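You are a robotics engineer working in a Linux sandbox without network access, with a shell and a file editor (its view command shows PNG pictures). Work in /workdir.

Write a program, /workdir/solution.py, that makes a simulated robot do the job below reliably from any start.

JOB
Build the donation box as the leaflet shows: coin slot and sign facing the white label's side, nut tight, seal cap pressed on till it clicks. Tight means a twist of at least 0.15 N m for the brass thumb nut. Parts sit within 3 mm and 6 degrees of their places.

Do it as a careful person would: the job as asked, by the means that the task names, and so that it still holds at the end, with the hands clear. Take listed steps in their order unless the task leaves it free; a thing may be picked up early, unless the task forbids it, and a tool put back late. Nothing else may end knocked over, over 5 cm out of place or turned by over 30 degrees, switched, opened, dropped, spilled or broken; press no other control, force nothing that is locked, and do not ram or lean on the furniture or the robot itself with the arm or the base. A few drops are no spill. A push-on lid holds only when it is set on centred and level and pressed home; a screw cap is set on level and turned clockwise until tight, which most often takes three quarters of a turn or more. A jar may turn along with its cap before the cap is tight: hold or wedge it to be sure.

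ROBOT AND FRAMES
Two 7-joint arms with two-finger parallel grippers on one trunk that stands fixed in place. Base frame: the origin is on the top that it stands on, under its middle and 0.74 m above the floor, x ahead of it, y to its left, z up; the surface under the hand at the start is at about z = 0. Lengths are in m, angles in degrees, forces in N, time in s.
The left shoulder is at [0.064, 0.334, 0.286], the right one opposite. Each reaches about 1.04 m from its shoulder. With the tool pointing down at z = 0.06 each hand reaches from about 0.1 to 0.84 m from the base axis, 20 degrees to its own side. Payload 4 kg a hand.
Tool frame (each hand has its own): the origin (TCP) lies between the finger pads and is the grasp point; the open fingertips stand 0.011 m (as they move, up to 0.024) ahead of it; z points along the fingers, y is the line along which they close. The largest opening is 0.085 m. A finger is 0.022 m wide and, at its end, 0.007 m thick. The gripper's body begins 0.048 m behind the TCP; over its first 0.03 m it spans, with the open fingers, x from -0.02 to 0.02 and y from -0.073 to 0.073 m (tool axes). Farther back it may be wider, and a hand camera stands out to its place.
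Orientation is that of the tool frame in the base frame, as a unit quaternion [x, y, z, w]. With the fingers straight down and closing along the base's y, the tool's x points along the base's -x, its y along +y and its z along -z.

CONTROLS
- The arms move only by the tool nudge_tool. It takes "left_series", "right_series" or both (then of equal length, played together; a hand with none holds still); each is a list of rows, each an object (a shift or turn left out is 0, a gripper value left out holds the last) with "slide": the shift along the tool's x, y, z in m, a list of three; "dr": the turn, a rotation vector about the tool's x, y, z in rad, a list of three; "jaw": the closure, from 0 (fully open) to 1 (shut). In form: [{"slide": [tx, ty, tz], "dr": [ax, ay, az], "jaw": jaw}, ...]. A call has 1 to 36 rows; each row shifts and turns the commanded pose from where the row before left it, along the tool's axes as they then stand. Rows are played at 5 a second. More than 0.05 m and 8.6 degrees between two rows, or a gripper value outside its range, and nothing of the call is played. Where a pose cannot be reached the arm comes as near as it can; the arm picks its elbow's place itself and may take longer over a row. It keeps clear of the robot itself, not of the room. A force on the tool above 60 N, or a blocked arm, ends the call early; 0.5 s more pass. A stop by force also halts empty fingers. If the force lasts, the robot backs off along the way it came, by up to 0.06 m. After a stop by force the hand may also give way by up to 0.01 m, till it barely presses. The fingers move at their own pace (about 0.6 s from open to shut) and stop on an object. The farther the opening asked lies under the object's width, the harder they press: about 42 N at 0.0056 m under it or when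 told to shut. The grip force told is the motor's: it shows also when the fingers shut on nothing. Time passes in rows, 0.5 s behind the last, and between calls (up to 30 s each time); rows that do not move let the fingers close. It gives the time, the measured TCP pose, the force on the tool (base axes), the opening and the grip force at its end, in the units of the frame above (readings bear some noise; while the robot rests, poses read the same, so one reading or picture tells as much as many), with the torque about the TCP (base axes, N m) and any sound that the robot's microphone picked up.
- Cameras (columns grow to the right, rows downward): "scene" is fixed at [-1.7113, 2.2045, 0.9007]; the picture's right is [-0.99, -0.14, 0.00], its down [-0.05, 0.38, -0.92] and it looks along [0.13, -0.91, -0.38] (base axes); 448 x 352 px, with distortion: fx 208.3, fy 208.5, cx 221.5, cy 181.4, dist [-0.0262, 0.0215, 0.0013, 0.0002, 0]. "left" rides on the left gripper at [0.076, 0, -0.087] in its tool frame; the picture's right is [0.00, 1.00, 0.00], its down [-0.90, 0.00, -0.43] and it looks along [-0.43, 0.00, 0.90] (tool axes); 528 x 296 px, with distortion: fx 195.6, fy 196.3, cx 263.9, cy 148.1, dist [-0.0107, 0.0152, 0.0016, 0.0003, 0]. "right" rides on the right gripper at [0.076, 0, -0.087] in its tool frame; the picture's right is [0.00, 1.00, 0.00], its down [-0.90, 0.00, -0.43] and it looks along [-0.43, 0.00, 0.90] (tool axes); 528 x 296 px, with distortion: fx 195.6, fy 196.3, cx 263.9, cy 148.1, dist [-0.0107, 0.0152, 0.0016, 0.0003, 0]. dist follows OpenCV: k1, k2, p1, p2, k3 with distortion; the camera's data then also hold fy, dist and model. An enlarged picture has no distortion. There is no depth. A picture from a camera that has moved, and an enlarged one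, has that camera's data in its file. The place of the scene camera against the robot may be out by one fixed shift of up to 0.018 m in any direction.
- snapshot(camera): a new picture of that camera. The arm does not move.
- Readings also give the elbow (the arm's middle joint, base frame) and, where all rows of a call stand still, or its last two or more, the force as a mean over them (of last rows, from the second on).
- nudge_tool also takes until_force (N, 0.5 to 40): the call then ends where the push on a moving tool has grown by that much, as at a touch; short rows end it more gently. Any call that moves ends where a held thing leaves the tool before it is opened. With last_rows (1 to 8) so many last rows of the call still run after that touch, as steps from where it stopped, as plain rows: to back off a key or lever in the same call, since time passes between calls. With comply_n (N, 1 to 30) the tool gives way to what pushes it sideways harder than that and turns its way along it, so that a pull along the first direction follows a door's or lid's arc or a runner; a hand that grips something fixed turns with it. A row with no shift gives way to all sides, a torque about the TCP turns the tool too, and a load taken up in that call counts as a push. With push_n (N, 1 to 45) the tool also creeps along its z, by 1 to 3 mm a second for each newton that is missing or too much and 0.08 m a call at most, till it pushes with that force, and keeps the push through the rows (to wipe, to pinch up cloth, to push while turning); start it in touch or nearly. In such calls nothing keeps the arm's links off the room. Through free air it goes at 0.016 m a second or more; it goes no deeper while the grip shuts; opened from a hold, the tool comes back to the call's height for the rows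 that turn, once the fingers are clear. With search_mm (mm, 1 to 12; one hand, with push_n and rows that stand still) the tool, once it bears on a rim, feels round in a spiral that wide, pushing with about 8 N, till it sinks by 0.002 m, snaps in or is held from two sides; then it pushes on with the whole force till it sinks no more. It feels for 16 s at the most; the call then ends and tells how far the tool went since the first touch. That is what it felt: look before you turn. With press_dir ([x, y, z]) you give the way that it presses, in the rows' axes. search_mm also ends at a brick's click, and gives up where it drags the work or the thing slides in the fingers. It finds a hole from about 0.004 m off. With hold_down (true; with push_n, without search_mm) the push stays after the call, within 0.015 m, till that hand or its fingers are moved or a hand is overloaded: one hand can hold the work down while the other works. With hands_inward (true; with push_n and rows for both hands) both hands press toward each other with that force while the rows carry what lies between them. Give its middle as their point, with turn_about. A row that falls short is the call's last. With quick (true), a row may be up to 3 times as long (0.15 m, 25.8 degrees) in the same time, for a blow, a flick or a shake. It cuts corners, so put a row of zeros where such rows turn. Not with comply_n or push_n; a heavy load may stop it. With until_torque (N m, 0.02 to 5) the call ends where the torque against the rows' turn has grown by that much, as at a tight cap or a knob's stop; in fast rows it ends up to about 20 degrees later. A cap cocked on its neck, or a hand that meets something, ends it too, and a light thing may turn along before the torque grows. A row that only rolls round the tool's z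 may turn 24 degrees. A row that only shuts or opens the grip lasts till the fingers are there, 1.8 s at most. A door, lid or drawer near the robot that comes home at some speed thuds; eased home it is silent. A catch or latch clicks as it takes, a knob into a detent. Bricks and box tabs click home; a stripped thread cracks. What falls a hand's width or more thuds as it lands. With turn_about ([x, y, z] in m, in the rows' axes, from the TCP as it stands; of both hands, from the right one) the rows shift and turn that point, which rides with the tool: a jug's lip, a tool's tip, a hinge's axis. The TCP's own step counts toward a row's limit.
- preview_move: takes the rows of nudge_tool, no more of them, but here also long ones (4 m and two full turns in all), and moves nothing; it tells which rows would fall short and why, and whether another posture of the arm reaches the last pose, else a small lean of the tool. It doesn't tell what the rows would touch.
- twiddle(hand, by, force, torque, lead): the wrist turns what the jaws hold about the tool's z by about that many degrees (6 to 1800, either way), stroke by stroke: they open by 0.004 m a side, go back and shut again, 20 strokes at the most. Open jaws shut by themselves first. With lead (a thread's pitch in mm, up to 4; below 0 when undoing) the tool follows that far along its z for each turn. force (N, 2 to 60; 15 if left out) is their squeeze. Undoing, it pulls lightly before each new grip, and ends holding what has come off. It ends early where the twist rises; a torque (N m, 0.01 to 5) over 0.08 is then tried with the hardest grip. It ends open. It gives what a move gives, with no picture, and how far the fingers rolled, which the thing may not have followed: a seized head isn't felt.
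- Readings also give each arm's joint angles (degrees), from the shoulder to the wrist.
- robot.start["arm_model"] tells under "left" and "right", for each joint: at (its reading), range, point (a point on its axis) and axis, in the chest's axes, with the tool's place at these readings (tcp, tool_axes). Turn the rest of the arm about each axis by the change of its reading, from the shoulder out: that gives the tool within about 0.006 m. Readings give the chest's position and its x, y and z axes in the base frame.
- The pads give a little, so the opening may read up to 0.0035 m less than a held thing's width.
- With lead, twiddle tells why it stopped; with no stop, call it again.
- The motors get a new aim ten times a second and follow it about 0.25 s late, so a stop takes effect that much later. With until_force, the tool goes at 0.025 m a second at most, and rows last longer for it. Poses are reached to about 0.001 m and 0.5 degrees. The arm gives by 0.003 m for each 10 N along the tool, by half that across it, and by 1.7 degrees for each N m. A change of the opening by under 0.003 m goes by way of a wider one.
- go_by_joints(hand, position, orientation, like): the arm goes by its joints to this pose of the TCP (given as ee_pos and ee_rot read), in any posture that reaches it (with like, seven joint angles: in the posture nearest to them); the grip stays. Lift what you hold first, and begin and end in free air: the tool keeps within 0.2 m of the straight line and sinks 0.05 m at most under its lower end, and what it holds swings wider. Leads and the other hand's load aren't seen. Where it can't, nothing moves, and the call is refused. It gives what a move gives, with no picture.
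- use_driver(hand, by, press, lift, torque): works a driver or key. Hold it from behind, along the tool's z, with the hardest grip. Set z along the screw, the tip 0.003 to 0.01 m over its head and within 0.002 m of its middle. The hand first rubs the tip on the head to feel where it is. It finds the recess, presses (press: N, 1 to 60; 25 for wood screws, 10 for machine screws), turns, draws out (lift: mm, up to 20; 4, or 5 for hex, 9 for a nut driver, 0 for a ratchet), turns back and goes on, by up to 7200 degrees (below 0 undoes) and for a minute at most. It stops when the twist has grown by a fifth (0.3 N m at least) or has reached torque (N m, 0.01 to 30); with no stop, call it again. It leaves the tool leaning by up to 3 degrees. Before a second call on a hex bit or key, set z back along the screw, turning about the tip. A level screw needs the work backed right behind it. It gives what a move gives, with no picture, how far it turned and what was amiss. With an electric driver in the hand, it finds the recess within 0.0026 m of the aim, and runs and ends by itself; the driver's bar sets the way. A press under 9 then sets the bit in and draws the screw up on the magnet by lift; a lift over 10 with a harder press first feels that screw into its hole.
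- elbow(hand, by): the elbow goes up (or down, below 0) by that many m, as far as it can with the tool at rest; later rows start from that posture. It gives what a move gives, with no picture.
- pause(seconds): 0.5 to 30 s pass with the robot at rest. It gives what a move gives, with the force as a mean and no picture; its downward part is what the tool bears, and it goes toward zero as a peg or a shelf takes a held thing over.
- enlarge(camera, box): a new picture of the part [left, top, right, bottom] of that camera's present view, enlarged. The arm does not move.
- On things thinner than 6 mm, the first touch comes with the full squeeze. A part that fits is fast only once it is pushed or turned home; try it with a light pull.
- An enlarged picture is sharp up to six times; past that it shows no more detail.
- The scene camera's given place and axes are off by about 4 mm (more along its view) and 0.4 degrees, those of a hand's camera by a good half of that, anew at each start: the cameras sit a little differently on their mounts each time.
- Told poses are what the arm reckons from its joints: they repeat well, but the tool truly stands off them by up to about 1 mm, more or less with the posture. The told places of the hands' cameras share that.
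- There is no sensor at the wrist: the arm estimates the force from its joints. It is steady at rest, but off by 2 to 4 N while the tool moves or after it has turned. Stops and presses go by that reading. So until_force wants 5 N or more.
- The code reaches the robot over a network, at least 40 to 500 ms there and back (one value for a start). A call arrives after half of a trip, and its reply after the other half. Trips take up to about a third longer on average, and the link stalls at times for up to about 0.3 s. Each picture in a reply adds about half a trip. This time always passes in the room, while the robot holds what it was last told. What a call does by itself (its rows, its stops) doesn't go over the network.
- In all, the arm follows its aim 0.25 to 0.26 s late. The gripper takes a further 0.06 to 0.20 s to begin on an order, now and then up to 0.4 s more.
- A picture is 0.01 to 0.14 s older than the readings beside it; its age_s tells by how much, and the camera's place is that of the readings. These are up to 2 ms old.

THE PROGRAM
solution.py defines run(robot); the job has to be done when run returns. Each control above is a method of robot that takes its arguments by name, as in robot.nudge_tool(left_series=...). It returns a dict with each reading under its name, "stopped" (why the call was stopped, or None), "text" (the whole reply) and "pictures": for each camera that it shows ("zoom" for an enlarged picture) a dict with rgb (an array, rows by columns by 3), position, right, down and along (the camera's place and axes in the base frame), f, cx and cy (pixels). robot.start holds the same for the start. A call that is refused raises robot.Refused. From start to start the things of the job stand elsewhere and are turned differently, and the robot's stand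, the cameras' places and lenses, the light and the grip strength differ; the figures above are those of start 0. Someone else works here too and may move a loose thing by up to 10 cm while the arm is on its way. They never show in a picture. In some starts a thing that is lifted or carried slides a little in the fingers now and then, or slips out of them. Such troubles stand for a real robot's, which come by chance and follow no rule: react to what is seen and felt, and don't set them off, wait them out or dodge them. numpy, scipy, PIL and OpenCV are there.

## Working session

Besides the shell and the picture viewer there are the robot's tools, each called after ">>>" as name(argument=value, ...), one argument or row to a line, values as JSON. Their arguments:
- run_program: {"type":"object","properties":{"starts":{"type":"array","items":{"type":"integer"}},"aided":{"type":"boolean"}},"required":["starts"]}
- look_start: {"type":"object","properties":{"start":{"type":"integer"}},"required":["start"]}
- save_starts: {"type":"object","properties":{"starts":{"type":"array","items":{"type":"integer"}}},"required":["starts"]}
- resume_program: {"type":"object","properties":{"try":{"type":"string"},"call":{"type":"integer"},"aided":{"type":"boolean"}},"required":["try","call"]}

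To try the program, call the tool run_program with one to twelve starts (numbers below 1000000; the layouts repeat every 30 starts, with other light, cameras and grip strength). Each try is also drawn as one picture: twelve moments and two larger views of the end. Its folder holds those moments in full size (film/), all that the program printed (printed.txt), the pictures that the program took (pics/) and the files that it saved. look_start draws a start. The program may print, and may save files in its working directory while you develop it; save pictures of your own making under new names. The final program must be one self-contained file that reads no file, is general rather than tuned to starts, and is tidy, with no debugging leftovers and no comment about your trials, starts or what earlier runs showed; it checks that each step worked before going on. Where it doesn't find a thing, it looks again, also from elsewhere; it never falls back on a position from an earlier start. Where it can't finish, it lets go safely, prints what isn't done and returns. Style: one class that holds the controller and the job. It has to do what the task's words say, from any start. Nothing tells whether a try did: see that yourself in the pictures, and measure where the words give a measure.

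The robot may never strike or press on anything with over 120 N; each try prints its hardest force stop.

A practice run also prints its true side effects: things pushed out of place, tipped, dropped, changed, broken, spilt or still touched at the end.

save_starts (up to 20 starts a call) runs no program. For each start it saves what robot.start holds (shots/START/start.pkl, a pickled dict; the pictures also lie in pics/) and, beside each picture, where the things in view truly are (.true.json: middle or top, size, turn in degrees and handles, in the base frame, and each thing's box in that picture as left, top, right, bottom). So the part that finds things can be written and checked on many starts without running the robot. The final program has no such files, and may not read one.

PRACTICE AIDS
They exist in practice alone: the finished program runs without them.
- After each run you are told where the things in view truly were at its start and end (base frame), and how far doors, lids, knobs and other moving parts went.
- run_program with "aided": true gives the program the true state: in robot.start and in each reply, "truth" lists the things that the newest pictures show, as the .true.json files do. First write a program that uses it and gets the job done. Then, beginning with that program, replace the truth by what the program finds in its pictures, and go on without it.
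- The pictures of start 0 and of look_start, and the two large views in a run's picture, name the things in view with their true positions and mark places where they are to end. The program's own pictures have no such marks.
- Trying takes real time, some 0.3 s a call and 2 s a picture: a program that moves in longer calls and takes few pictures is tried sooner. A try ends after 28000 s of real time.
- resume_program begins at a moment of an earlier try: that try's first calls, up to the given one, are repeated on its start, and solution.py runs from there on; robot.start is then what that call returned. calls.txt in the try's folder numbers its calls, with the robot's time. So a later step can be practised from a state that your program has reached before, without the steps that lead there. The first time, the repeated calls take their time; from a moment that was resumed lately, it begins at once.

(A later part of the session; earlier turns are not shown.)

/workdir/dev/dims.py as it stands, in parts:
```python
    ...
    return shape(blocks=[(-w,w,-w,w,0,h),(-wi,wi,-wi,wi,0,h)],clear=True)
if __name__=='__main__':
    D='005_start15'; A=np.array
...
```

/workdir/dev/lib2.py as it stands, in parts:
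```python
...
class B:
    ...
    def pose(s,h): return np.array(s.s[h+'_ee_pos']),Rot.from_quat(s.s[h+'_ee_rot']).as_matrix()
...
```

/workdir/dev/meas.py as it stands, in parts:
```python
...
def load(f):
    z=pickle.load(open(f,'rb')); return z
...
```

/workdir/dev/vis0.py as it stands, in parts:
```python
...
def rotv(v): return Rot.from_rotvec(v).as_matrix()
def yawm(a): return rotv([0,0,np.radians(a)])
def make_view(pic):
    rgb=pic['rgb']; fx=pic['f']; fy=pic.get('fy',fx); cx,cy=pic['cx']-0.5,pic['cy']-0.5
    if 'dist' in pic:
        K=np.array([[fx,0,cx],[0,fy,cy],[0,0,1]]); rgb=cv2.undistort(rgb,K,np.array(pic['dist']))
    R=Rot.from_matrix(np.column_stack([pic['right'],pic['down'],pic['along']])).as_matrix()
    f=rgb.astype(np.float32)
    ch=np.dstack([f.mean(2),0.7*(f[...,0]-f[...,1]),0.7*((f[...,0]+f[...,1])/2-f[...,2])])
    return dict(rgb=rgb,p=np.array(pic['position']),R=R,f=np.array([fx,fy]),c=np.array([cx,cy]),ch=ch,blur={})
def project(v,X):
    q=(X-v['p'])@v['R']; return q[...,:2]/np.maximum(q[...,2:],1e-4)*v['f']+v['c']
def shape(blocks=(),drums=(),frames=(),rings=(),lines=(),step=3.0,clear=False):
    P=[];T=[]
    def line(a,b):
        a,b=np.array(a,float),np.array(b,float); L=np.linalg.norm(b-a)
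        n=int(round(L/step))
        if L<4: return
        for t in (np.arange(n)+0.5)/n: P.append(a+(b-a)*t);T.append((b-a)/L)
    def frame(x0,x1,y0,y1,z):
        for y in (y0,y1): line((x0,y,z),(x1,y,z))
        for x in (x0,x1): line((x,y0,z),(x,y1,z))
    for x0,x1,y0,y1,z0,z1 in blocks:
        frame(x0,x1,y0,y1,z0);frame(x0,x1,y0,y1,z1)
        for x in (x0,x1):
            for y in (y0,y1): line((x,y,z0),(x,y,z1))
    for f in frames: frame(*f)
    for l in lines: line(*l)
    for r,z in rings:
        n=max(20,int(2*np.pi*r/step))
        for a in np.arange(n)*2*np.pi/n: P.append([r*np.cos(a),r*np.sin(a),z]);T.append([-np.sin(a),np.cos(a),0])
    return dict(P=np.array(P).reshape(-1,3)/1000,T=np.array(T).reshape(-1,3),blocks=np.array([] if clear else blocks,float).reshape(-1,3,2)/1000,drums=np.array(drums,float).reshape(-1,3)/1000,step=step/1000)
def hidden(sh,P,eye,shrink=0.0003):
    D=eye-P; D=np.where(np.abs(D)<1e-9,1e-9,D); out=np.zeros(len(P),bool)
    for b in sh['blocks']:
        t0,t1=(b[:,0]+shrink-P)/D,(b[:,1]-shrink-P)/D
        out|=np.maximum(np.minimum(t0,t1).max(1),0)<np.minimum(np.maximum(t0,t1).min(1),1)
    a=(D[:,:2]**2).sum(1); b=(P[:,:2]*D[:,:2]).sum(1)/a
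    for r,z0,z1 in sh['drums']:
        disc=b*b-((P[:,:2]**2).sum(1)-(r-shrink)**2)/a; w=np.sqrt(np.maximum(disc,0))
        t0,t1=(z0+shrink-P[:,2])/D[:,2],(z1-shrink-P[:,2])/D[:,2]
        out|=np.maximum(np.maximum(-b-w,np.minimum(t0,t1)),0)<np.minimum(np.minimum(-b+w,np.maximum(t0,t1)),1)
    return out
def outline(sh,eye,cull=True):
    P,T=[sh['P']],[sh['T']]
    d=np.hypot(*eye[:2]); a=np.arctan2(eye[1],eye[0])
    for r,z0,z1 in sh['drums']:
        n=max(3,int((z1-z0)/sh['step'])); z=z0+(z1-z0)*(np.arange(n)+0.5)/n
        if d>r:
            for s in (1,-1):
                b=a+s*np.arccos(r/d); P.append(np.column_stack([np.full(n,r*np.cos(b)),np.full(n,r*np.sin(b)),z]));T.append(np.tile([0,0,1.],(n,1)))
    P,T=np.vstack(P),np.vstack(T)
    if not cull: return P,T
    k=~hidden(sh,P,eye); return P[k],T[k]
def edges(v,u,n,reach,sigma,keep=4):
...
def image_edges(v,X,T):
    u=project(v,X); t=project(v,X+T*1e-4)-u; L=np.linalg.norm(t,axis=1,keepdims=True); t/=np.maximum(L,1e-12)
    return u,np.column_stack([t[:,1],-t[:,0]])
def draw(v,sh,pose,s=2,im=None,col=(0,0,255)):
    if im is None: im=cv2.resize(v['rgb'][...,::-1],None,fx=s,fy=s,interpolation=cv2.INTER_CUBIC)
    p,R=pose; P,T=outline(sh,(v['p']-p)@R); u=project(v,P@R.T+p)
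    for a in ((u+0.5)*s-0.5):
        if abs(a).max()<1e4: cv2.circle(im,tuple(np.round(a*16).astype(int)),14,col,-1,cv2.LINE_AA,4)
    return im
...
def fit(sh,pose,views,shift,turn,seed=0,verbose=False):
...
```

View /workdir/tmp/a.png

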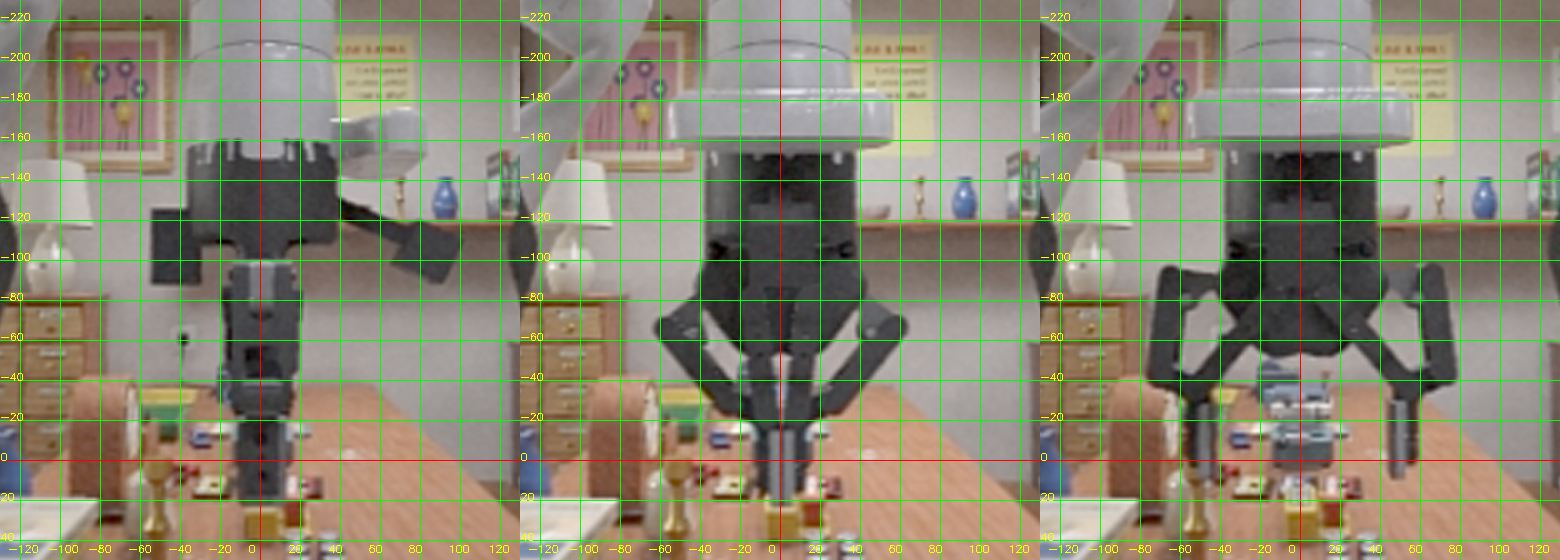

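```bash
cd /workdir; cat > dev/ba.py <<'EOF'
import sys;sys.path.insert(0,'dev')
from vis0 import *; import pickle,glob
from scipy.optimize import least_squares
def base(w=55.7,h=22,pw=37.2,ph=30,r=4,top=175,lx=48,l0=1.5,l1=18):
    return shape(blocks=[(-w,w,-w,w,0.6,h),(-pw,pw,-pw,pw,h,ph)],drums=[(r,ph,top)],rings=[(r,ph)],lines=[((-lx,-w-.5,z),(lx,-w-.5,z)) for z in (l1,)]+[((x,-w-.5,l0),(x,-w-.5,l1)) for x in (-lx,lx)])
def matches(sh,pose,v,tol=1.5):
    p,R=pose; P,T=outline(sh,(v['p']-p)@R); u,n=image_edges(v,P@R.T+p,T@R.T); k=(u>3).all(1)&(u<[524,292]).all(1)
    off,s=edges(v,u[k],n[k],4,0.8); w=s*np.exp(-off**2/2/tol**2); j=w.argmax(1)
    return P[k],u[k]+n[k]*off[np.arange(len(j)),j][:,None],n[k],w.max(1)
def corrected(v,e):
    v=dict(v); v['p']=v['p']+v['R']@e[:3]; v['R']=v['R']@rotv(e[3:]); return v
def calibrate(pics,sh=base()):
    t=pics[-1]['truth']['donation box base']; pose=(np.array([*t['centre'][:2],0.007]),yawm(t['yaw']))
    vs=[make_view(p) for p in pics]; ms=[]
    for v in vs:
        ps,q=fit(sh,pose,[v],0.004,0.6); ms.append(matches(sh,ps,v))
    def res(x):
        r=[x[:3]/0.004,x[3:6]/0.008,x[9:11]/1e-4]
        for i,(v,(P,u,n,w)) in enumerate(zip(vs,ms)):
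            k=x[12+6*i:18+6*i]; X=P@(rotv(x[9:12])@pose[1]).T+pose[0]+x[6:9]
            r+=[((project(corrected(corrected(v,k),x[:6]),X)-u)*n).sum(1)*np.sqrt(w)/2,k[:3]/0.0003,k[3:]/0.0007]
        return np.concatenate(r)
    x=least_squares(res,np.zeros(12+6*len(vs)),x_scale=1e-3).x
    return x
if __name__=='__main__':
    out={}
    for d in sorted(glob.glob('runs/007_*')):
        allp=[pickle.load(open(f,'rb')) for f in sorted(glob.glob(d+'/z*.pkl'))]
        for h in ('left','right'):
            x=calibrate([p for p in allp if p['hand']==h and p['tag']=='base'])
            print(d,h,'cam',np.round(x[:3]*1000,2),np.round(np.degrees(x[3:6]),2),'base',np.round(x[6:9]*1000,2),round(np.degrees(x[11]),2),'kin',np.round(x[12:].reshape(-1,6)[:,:3].std()*1000,2))
            out[d,h]=x[:6]
            ps=[p for p in allp if p['hand']==h]
            print('    mount',np.round(np.mean([(p['position']-p['tool'][0])@p['tool'][1] for p in ps],0)*1000,2),np.round(np.mean([p['along']@p['tool'][1] for p in ps],0),4),np.round(np.mean([p['right']@p['tool'][1] for p in ps],0),4))
    pickle.dump(out,open('tmp/cal.pkl','wb'))
EOF
python3 dev/ba.py
```

```text
runs/007_start13 left cam [ 1.13 -1.08 -1.88] [-0.52 -0.06  0.13] base [0.13 0.57 1.64] -0.36 kin 0.1
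    mount [ 76.18   0.14 -86.55] [-4.305e-01  2.000e-04  9.026e-01] [ 2.e-04  1.e+00 -2.e-04]
runs/007_start13 right cam [-0.25 -1.34 -1.48] [-0.33  0.14 -0.06] base [-0.88 -1.16  1.27] 0.14 kin 0.18
    mount [ 76.02   0.28 -87.04] [-4.302e-01 -1.000e-04  9.027e-01] [5.e-04 1.e+00 3.e-04]
runs/007_start15 left cam [ 0.12 -3.17  0.53] [-0.16 -0.15 -0.25] base [ 0.59 -0.22  1.64] 0.07 kin 0.2
    mount [ 75.95   0.15 -86.6 ] [-4.314e-01  2.000e-04  9.022e-01] [-3.e-04  1.e+00 -4.e-04]
runs/007_start15 right cam [-1.54 -1.72 -7.12] [-0.66 -0.05  0.08] base [-0.19 -1.62  0.87] -0.01 kin 0.2
    mount [ 75.88   0.32 -87.01] [-4.305e-01  1.000e-04  9.026e-01] [-4.e-04  1.e+00 -2.e-04]
runs/007_start16 left cam [ 3.48 -0.88 -6.54] [-0.17 -0.51  0.08] base [0.59 0.55 0.38] -0.12 kin 0.23
    mount [ 76.17  -0.22 -86.65] [-4.309e-01  1.000e-04  9.024e-01] [3.e-04 1.e+00 1.e-04]
runs/007_start16 right cam [-2.05 -3.37 -4.09] [-0.25 -0.01 -0.33] base [ 0.51 -0.63  1.03] 0.32 kin 0.09
    mount [ 7.592e+01  8.000e-02 -8.706e+01] [-4.304e-01 -3.000e-04  9.026e-01] [-3.e-04  1.e+00  3.e-04]
runs/007_start4 left cam [-0.63 -2.19 -6.91] [-0.3   0.23  0.04] base [-0.29 -0.12 -0.3 ] -0.19 kin 0.19
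    mount [ 75.82  -0.22 -86.54] [-4.315e-01 -2.000e-04  9.021e-01] [-9.e-04  1.e+00 -2.e-04]
runs/007_start4 right cam [ -0.42  -1.96 -10.71] [-0.26 -0.07  0.1 ] base [1.64 0.4  0.36] 0.18 kin 0.18
    mount [ 75.65  -0.28 -86.78] [-4.300e-01 -6.000e-04  9.028e-01] [-9.e-04  1.e+00  2.e-04]
```

```bash
cd /workdir; cat > dev/t2.py <<'EOF'
import sys;sys.path.insert(0,'dev')
from ba import *
CAM_P=np.array([0.076,0,-0.087])
CAM_R=Rot.from_matrix(np.array([[0,1,0],[-0.9026,0,-0.4305],[-0.4305,0,0.9026]]).T).as_matrix()
def fingers(g=42.65,t=7,tip=11,w=11,L=37.5):
    ls=[]
    for s in (1,-1):
        ls+=[((w,s*g,tip-L+3),(w,s*g,tip-2)),((-w,s*g,tip-L+8),(-w,s*g,tip-4)),((-w+3,s*g,tip),(w-3,s*g,tip)),((w,s*(g+1),tip),(w,s*(g+t-1),tip)),((w,s*(g+t),tip-L+3),(w,s*(g+t),tip-2))]
    return shape(lines=ls,step=1)
if __name__=='__main__':
  cal=pickle.load(open('tmp/cal.pkl','rb')); ims=[]
  for d in sorted(glob.glob('runs/007_*')):
    for h in ('left','right'):
        ps=[p for p in (pickle.load(open(f,'rb')) for f in sorted(glob.glob(d+'/z*fingers.pkl'))) if p['hand']==h]
        for p in ps:
            v=make_view(p); v['p']=CAM_P; v['R']=CAM_R
            (pp,R),q=fit(fingers(),(np.zeros(3),np.eye(3)),[v],0.004,0.3)
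            e=np.r_[CAM_R.T@(R.T@(CAM_P-pp)-CAM_P),Rot.from_matrix(CAM_R.T@R.T@CAM_R).as_rotvec()]
            print(d,h,p['gap'],round(q,2),np.round(e[:3]*1000,2),np.round(np.degrees(e[3:]),2),' BA',np.round(cal[d,h][:3]*1000,2),np.round(np.degrees(cal[d,h][3:]),2))
        v['rgb']=(255*(v['rgb']/255)**0.5).astype(np.uint8)
        im=draw(v,fingers(),(pp,R),3)
        ims.append(np.hstack([im[200:800,:450],im[200:800,-450:]]))
  cv2.imwrite('tmp/a.png',np.vstack([np.hstack(ims[:2]),np.hstack(ims[2:4])]))
EOF
python3 dev/t2.py
```

```text
runs/007_start13 left 0.0852 0.51 [0.78 0.51 2.52] [-0.03 -0.04 -0.07]  BA [ 1.13 -1.08 -1.88] [-0.52 -0.06  0.13]
runs/007_start13 left 0.0852 0.55 [0.09 0.52 2.52] [-0.03  0.23 -0.17]  BA [ 1.13 -1.08 -1.88] [-0.52 -0.06  0.13]
runs/007_start13 right 0.0852 0.66 [-0.31 -0.66  2.76] [-0.15  0.11  0.02]  BA [-0.25 -1.34 -1.48] [-0.33  0.14 -0.06]
runs/007_start13 right 0.0852 0.53 [-0.41 -0.47  2.56] [ 0.02  0.15 -0.03]  BA [-0.25 -1.34 -1.48] [-0.33  0.14 -0.06]
runs/007_start15 left 0.0853 0.59 [ 0.16 -2.35  5.75] [-0.01 -0.28 -0.04]  BA [ 0.12 -3.17  0.53] [-0.16 -0.15 -0.25]
runs/007_start15 left 0.0853 0.52 [-0.35 -2.49  5.65] [-0.06 -0.08 -0.11]  BA [ 0.12 -3.17  0.53] [-0.16 -0.15 -0.25]
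runs/007_start15 right 0.0853 0.58 [-2.18  1.91 -3.13] [-0.18  0.26  0.02]  BA [-1.54 -1.72 -7.12] [-0.66 -0.05  0.08]
runs/007_start15 right 0.0853 0.5 [-1.8   2.09 -3.29] [-0.05  0.13  0.09]  BA [-1.54 -1.72 -7.12] [-0.66 -0.05  0.08]
runs/007_start16 left 0.0853 0.62 [ 3.19  0.84 -3.05] [-0.02 -0.51 -0.06]  BA [ 3.48 -0.88 -6.54] [-0.17 -0.51  0.08]
runs/007_start16 left 0.0853 0.55 [ 2.23  0.81 -3.2 ] [ 0.   -0.14 -0.21]  BA [ 3.48 -0.88 -6.54] [-0.17 -0.51  0.08]
runs/007_start16 right 0.0853 0.64 [-2.19 -1.88 -0.86] [-0.09  0.11 -0.1 ]  BA [-2.05 -3.37 -4.09] [-0.25 -0.01 -0.33]
runs/007_start16 right 0.0853 0.59 [-2.3  -1.8  -0.95] [ 0.01  0.15 -0.15]  BA [-2.05 -3.37 -4.09] [-0.25 -0.01 -0.33]
runs/007_start4 left 0.0851 0.56 [-0.36 -0.47 -3.69] [-0.04  0.06  0.07]  BA [-0.63 -2.19 -6.91] [-0.3   0.23  0.04]
runs/007_start4 left 0.0851 0.58 [-0.27 -0.47 -3.72] [-0.01  0.02  0.08]  BA [-0.63 -2.19 -6.91] [-0.3   0.23  0.04]
runs/007_start4 right 0.0851 0.59 [-0.78 -0.62 -6.68] [-0.19 -0.04  0.15]  BA [ -0.42  -1.96 -10.71] [-0.26 -0.07  0.1 ]
runs/007_start4 right 0.0851 0.63 [-0.79 -0.3  -6.76] [-0.05 -0.03  0.16]  BA [ -0.42  -1.96 -10.71] [-0.26 -0.07  0.1 ]
```

View /workdir/tmp/a.png

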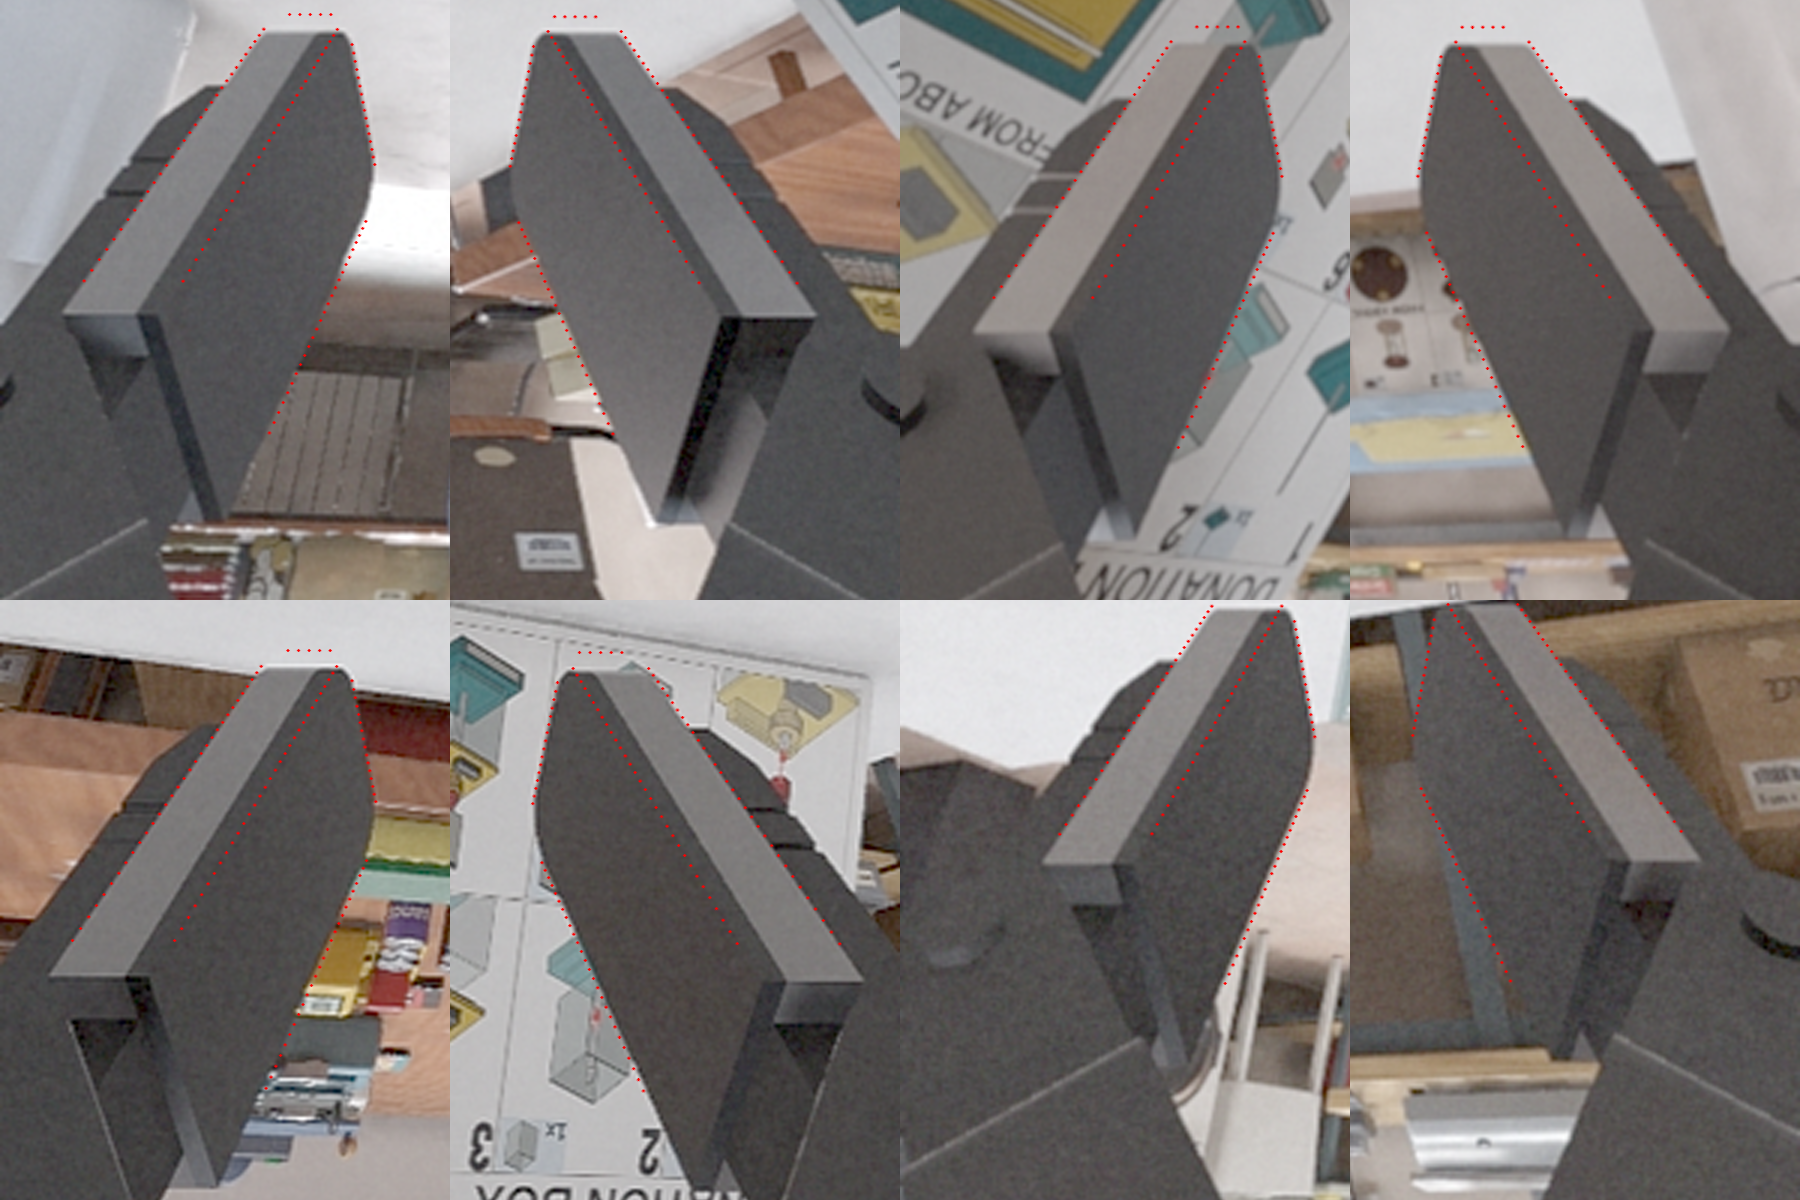

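```bash
cd /workdir; python3 - <<'EOF'
s=open('dev/vis0.py').read()
a=s.index('def shape('); b=s.index('def hidden(')
s=s[:a]+'''def shape(blocks=(),drums=(),rings=(),lines=(),step=3.0,clear=False,counts=None):
    rows=[];it=iter(counts) if counts else None;used=[]
    def count(n):
        n=next(it) if it else n; used.append(n); return n
    def line(a,b,n1=np.zeros(3),n2=np.zeros(3),r=0):
        a,b=np.array(a,float),np.array(b,float); L=np.linalg.norm(b-a); t=(b-a)/L
        n=count(int(round((L-2*r)/step)))
        for s in (np.arange(n)+0.5)/max(n,1): rows.append([a+t*(r+s*(L-2*r)),t,n1*r,n2*r])
    I=np.eye(3)
    for b in blocks:
        lim=np.reshape(b[:6],(3,2)); r=b[6] if len(b)>6 else 0
        for k in range(3):
            i,j=(k+1)%3,(k+2)%3
            for si in (0,1):
                for sj in (0,1):
                    o=I[i]*lim[i,si]+I[j]*lim[j,sj]
                    line(o+I[k]*lim[k,0],o+I[k]*lim[k,1],I[i]*(2*si-1),I[j]*(2*sj-1),r)
    for l in lines: line(*l)
    for r,z in rings:
        n=count(max(20,int(2*np.pi*r/step)))
        for a in np.arange(n)*2*np.pi/n: rows.append([[r*np.cos(a),r*np.sin(a),z],[-np.sin(a),np.cos(a),0],np.zeros(3),np.zeros(3)])
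    rows=np.array(rows,float)
    solid=[np.reshape(b[:6],(3,2))+np.array([1,-1])*(b[6] if len(b)>6 else 0) for b in blocks if not clear]
    return dict(P=rows[:,0]/1000,T=rows[:,1],N=rows[:,2:]/1000,blocks=np.array(solid,float).reshape(-1,3,2)/1000,drums=np.array(drums,float).reshape(-1,3)/1000,step=step/1000,counts=used)
'''+s[b:]
s=s.replace("    P,T=[sh['P']],[sh['T']]\n","""    face=np.einsum('nk,njk->nj',eye-sh['P'],sh['N']); mix=np.where((face.prod(1)<0)[:,None],np.abs(face[:,::-1]),1.0)
    mix/=np.linalg.norm(mix,axis=1,keepdims=True)
    P,T=[sh['P']+np.einsum('nj,njk->nk',mix-1,sh['N'])],[sh['T']]
""")
open('dev/vis0.py','w').write(s)
EOF
cat > dev/ba2.py <<'EOF'
import sys;sys.path.insert(0,'dev')
from vis0 import *; import pickle,glob
from ba import corrected
CAM_P=np.array([0.076,0,-0.087])
CAM_R=Rot.from_matrix(np.array([[0,1,0],[-0.9026,0,-0.4305],[-0.4305,0,0.9026]]).T).as_matrix()
def base(w,h,pw,ph,r,lx,l1,rb,rp,counts=None):
    return shape(blocks=[(-w,w,-w,w,0,h,rb),(-pw,pw,-pw,pw,h-rp,ph,rp)],drums=[(r,30,175)],rings=[(r,ph)],lines=[((-lx,-w-.3,l1),(lx,-w-.3,l1))]+[((x,-w-.3,3),(x,-w-.3,17)) for x in (-lx,lx)],counts=counts)
def fingers(g,a,t,tip,tipc,z0,counts=None,w=11):
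    ls=[]
    for s in (1,-1):
        ls+=[((w,s*(g+a),-24),(w,s*(g+a),8)),((w,s*(g+t),-24),(w,s*(g+t),8)),((w,s*(g+1.5),z0),(w,s*(g+7),z0)),((w,s*(g+1),tipc),(w,s*(g+6.5),tipc)),((-8,s*g,tip),(8,s*g,tip)),((-w,s*g,-20),(-w,s*g,7))]
    return shape(lines=ls,step=1,counts=counts)
DB=dict(w=56,h=22,pw=37,ph=30,r=4,lx=48,l1=18,rb=2.5,rp=1.0); DF=dict(g=42.65,a=1.3,t=7.5,tip=11,tipc=10,z0=-26.5)
if __name__=='__main__':
  obs=[];sets=[];runs=sorted(glob.glob('runs/007_*'))
  for ri,d in enumerate(runs):
    for f in sorted(glob.glob(d+'/z*.pkl')):
        p=pickle.load(open(f,'rb'))
        if p['tag'] not in('base','fingers'): continue
        ci=2*ri+(p['hand']=='right'); v=make_view(p)
        if p['tag']=='base': t=p['truth']['donation box base']; pose=(np.array([*t['centre'][:2],0.007]),yawm(t['yaw']))
        else: v['p']=CAM_P; v['R']=CAM_R; pose=(np.zeros(3),np.eye(3))
        obs.append(dict(v=v,ci=ci,ri=ri,pose=pose,kind=p['tag']))
  names=list(DB)+list(DF); nd=len(names); nc=2*len(runs)
  x=np.zeros(nd+1+6*nc+3*len(runs)+6*len(obs)); o1=nd+1;o2=o1+6*nc;o3=o2+3*len(runs)
  sig=np.r_[[1.]*nd,0.01,np.tile([.002,.002,.004,.005,.005,.005],nc),np.tile([.0007,.0007,.005],len(runs)),np.concatenate([[.0003]*3+[.0007]*3 if o['kind']=='base' else [1e-5]*6 for o in obs])]
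  sig[names.index('g')]=0.1; sig[names.index('w')]=0.3
  cb,cf=base(**DB)['counts'],fingers(**DF)['counts']
  import functools
  @functools.lru_cache(None)
  def model(kind,dx):
    d={**DB,**DF}; d={k:d[k]+e for k,e in zip(names,dx)}
    return base(**{k:d[k] for k in DB},counts=cb) if kind=='base' else fingers(**{k:d[k] for k in DF},counts=cf)
  def pred(x,i):
    o=obs[i]; v=corrected(corrected(o['v'],x[o3+6*i:o3+6*i+6]),x[o1+6*o['ci']:o1+6*o['ci']+6]); p,R=o['pose']; v['f']=v['f']*(1+x[nd])
    if o['kind']=='base': b=x[o2+3*o['ri']:o2+3*o['ri']+3]; p=p+[b[0],b[1],0]; R=rotv([0,0,b[2]])@R
    sh=model(o['kind'],tuple(x[:nd])); P,T=outline(sh,(v['p']-p)@R,False); return v,sh,(p,R),P,project(v,P@R.T+p)
  for rnd in range(4):
    for i,o in enumerate(obs):
        v,sh,pose,_,_=pred(x,i); (p,R),q=fit(sh,pose,[v],0.004 if rnd==0 else 0.001,0.5 if rnd==0 else 0.2); eye=(v['p']-p)@R
        P,T=outline(sh,eye,False); u,n=image_edges(v,P@R.T+p,T@R.T); k=~hidden(sh,P,eye)&(u>3).all(1)&(u<[524,292]).all(1)
        off,s=edges(v,u[k],n[k],4,0.8); w=s*np.exp(-off**2/2/1.5**2); j=w.argmax(1)
        o.update(k=k,u=u[k]+n[k]*off[np.arange(len(j)),j][:,None],n=n[k],w=w.max(1)/4)
    for it in range(2):
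        H=np.diag(1/sig**2);g=-x/sig**2
        for i,o in enumerate(obs):
            idx=list(range(nd+1))+list(range(o1+6*o['ci'],o1+6*o['ci']+6))+list(range(o2+3*o['ri'],o2+3*o['ri']+3))+list(range(o3+6*i,o3+6*i+6))
            f=lambda x:((pred(x,i)[4][o['k']]-o['u'])*o['n']).sum(1); r=f(x); J=[]
            for a in idx:
                x1=x.copy();x1[a]+=sig[a]*0.01;J.append((f(x1)-r)/(sig[a]*0.01))
            J=np.array(J).T; H[np.ix_(idx,idx)]+=J.T@(J*o['w'][:,None]); g[idx]-=J.T@(o['w']*r)
        x+=np.linalg.solve(H,g)
    d={**DB,**DF}; print({k:round(float(d[k]+e),2) for k,e in zip(names,x)},'f',round(x[nd],4))
  c=x[o1:o2].reshape(-1,6); print(np.round(np.c_[c[:,:3]*1000,np.degrees(c[:,3:])],2)); print(np.round(x[o2:o3].reshape(-1,3)*1000,2))
  k=x[o3:].reshape(-1,6)[[o['kind']=='base' for o in obs]]; print(np.round(k.mean(0)*1000,2),np.round(k.std(0)*1000,2))
  ims=[]
  for i in (1,2,6,0):
    v,sh,pose,_,_=pred(x,i); ims.append(draw(v,sh,pose,2)[:,128:-128] if i else draw(v,sh,pose,2)[:,:800])
  cv2.imwrite('tmp/a.png',np.vstack([np.hstack(ims[:2]),np.hstack(ims[2:])]))
EOF
time python3 dev/ba2.py
```

```text
{'w': 55.79, 'h': 21.87, 'pw': 36.65, 'ph': 29.84, 'r': 3.91, 'lx': 47.61, 'l1': 18.99, 'rb': 2.34, 'rp': -0.37, 'g': 42.87, 'a': 1.52, 't': 7.52, 'tip': 11.9, 'tipc': 10.63, 'z0': -25.69} f 0.0016
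{'w': 55.71, 'h': 21.72, 'pw': 36.55, 'ph': 29.77, 'r': 3.9, 'lx': 47.5, 'l1': 19.14, 'rb': 2.17, 'rp': -0.47, 'g': 42.81, 'a': 1.52, 't': 7.06, 'tip': 11.77, 'tipc': 10.29, 'z0': -25.81} f 0.0021
{'w': 55.74, 'h': 21.6, 'pw': 36.67, 'ph': 30.34, 'r': 3.91, 'lx': 47.31, 'l1': 19.12, 'rb': 1.97, 'rp': 0.45, 'g': 42.76, 'a': 1.5, 't': 6.62, 'tip': 11.54, 'tipc': 9.66, 'z0': -26.0} f 0.0013
{'w': 55.84, 'h': 21.57, 'pw': 36.67, 'ph': 30.07, 'r': 3.9, 'lx': 47.4, 'l1': 19.15, 'rb': 1.9, 'rp': -0.05, 'g': 42.77, 'a': 1.49, 't': 6.59, 'tip': 11.67, 'tipc': 9.51, 'z0': -25.79} f -0.0022
[[ 0.53  0.49  3.2  -0.06  0.07 -0.1 ]
 [-0.21 -0.51  3.3   0.    0.08  0.04]
 [-0.26 -1.99  6.29  0.23 -0.1  -0.1 ]
 [-1.28  2.25 -2.55  0.06 -0.11  0.14]
 [ 3.06  1.26 -2.58  0.21 -0.45 -0.02]
 [-1.63 -1.49 -0.19  0.17 -0.13 -0.06]
 [-0.87 -0.17 -3.18  0.12  0.24 -0.06]
 [-0.64 -0.06 -6.29  0.12 -0.07  0.25]]
[[-0.17 -0.11 -0.56]
 [ 0.3  -0.93 -0.84]
 [ 0.58  0.02  0.11]
 [ 0.62 -0.06 -0.65]]
[ 0.08 -0.01 -0.    0.01  0.04 -0.03] [0.4  0.36 0.19 0.71 0.67 0.17]
real	0m27.054s
user	0m47.782s
sys	0m0.846s
```

View /workdir/tmp/a.png

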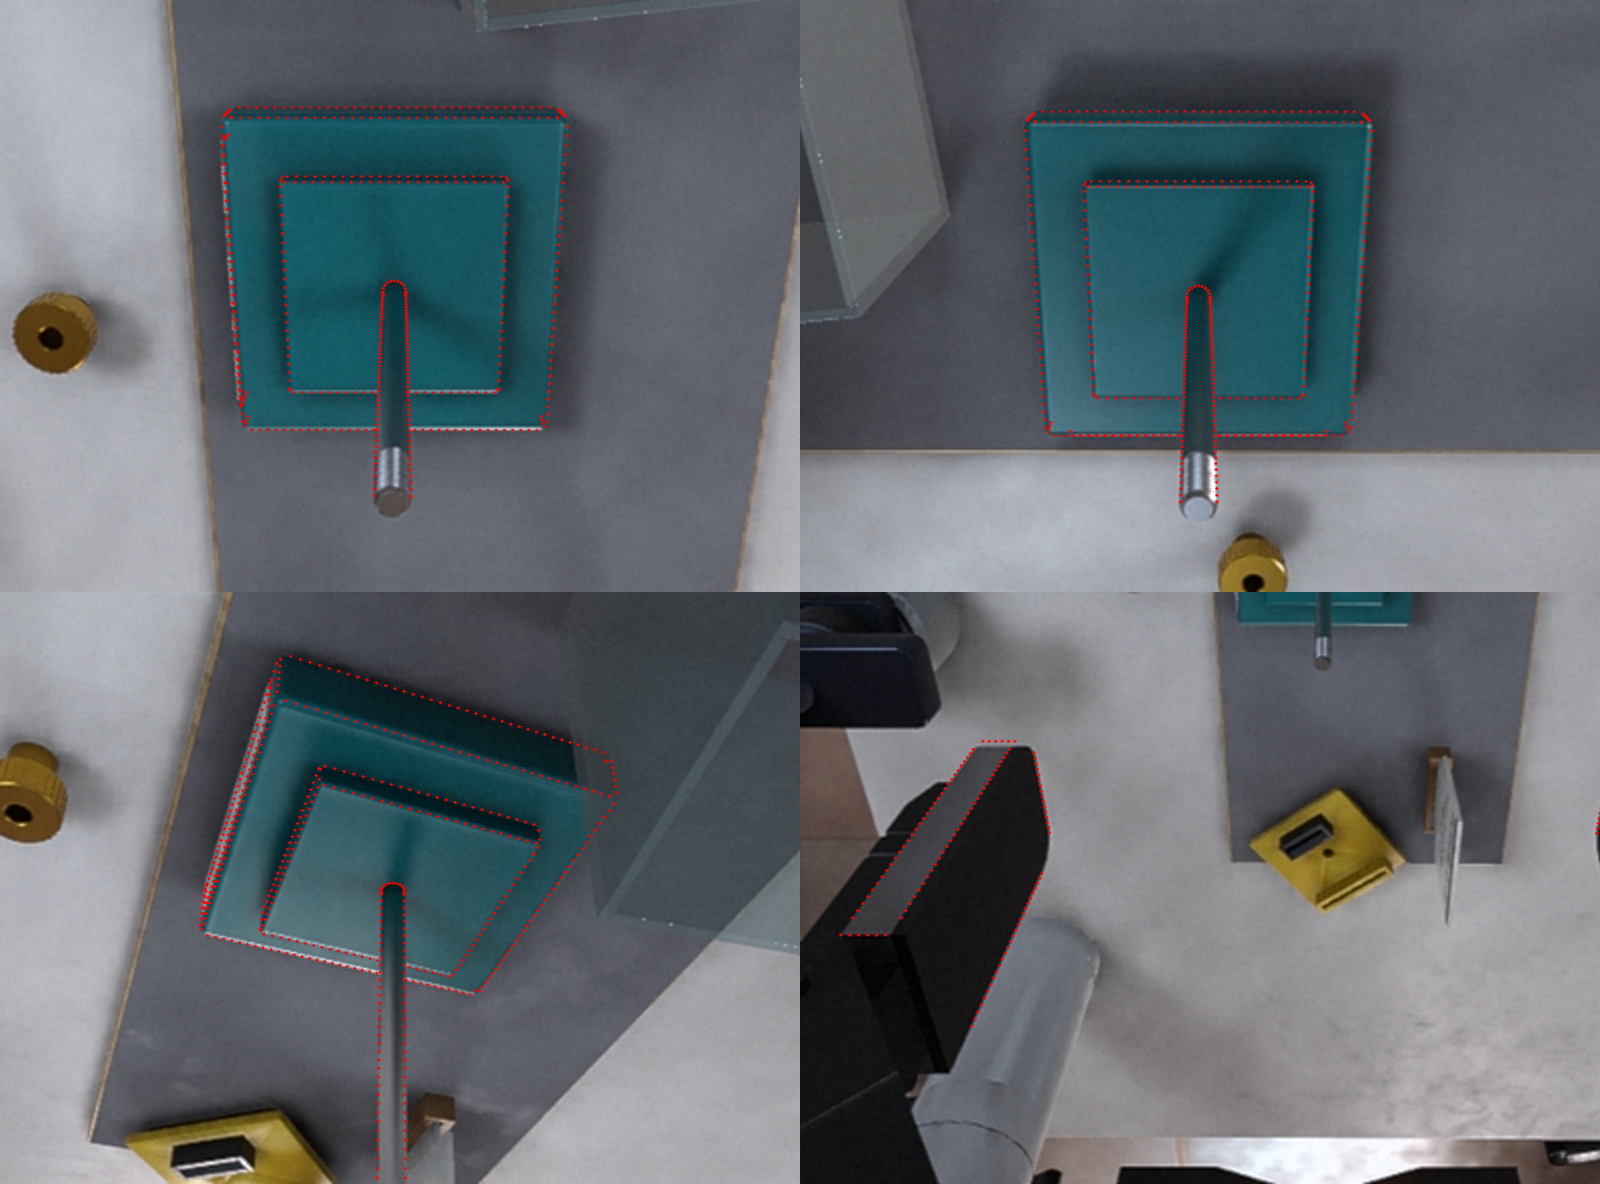

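```bash
cd /workdir; sed -i "s/DB=dict(w=56,h=22,pw=37,ph=30,r=4,lx=48,l1=18,rb=2.5,rp=1.0); DF=dict(g=42.65,a=1.3,t=7.5,tip=11,tipc=10,z0=-26.5)/DB=dict(w=56,h=22,pw=37,ph=30,r=3.95,lx=47.7,l1=19,rb=2,rp=0.8); DF=dict(g=42.65,a=1.5,t=6.6,tip=11,tipc=8.2,z0=-26.5)/; s/sig\[names.index('w')\]=0.3/sig[names.index('w')]=0.3; sig[names.index('tip')]=0.3; sig[nd]=1e-5/; s/for rnd in range(4)/for rnd in range(6)/" dev/ba2.py; python3 dev/ba2.py | tail -15
```

```text
{'w': 55.85, 'h': 21.66, 'pw': 36.59, 'ph': 29.98, 'r': 3.9, 'lx': 47.38, 'l1': 19.19, 'rb': 2.08, 'rp': -0.47, 'g': 42.78, 'a': 1.5, 't': 6.59, 'tip': 11.19, 'tipc': 7.74, 'z0': -26.34} f -0.0
{'w': 55.84, 'h': 21.62, 'pw': 36.7, 'ph': 30.41, 'r': 3.91, 'lx': 47.28, 'l1': 19.18, 'rb': 1.94, 'rp': 0.35, 'g': 42.77, 'a': 1.49, 't': 6.59, 'tip': 11.16, 'tipc': 7.7, 'z0': -26.37} f -0.0
[[ 0.53  0.79  2.49 -0.02  0.08 -0.1 ]
 [-0.2  -0.19  2.55  0.05  0.07  0.04]
 [-0.31 -1.69  5.57  0.26 -0.09 -0.12]
 [-1.31  2.57 -3.3   0.1  -0.1   0.12]
 [ 2.91  1.51 -3.24  0.24 -0.4  -0.07]
 [-1.72 -1.17 -0.94  0.21 -0.11 -0.13]
 [-0.82  0.15 -3.91  0.17  0.22 -0.03]
 [-0.53  0.24 -7.09  0.16 -0.11  0.28]]
[[-0.2  -0.12 -0.74]
 [ 0.29 -0.88 -0.52]
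 [ 0.53  0.13  1.44]
 [ 0.64  0.06 -1.16]]
[ 0.06 -0.01 -0.    0.01  0.03 -0.03] [0.4  0.4  0.2  0.77 0.68 0.17]
```

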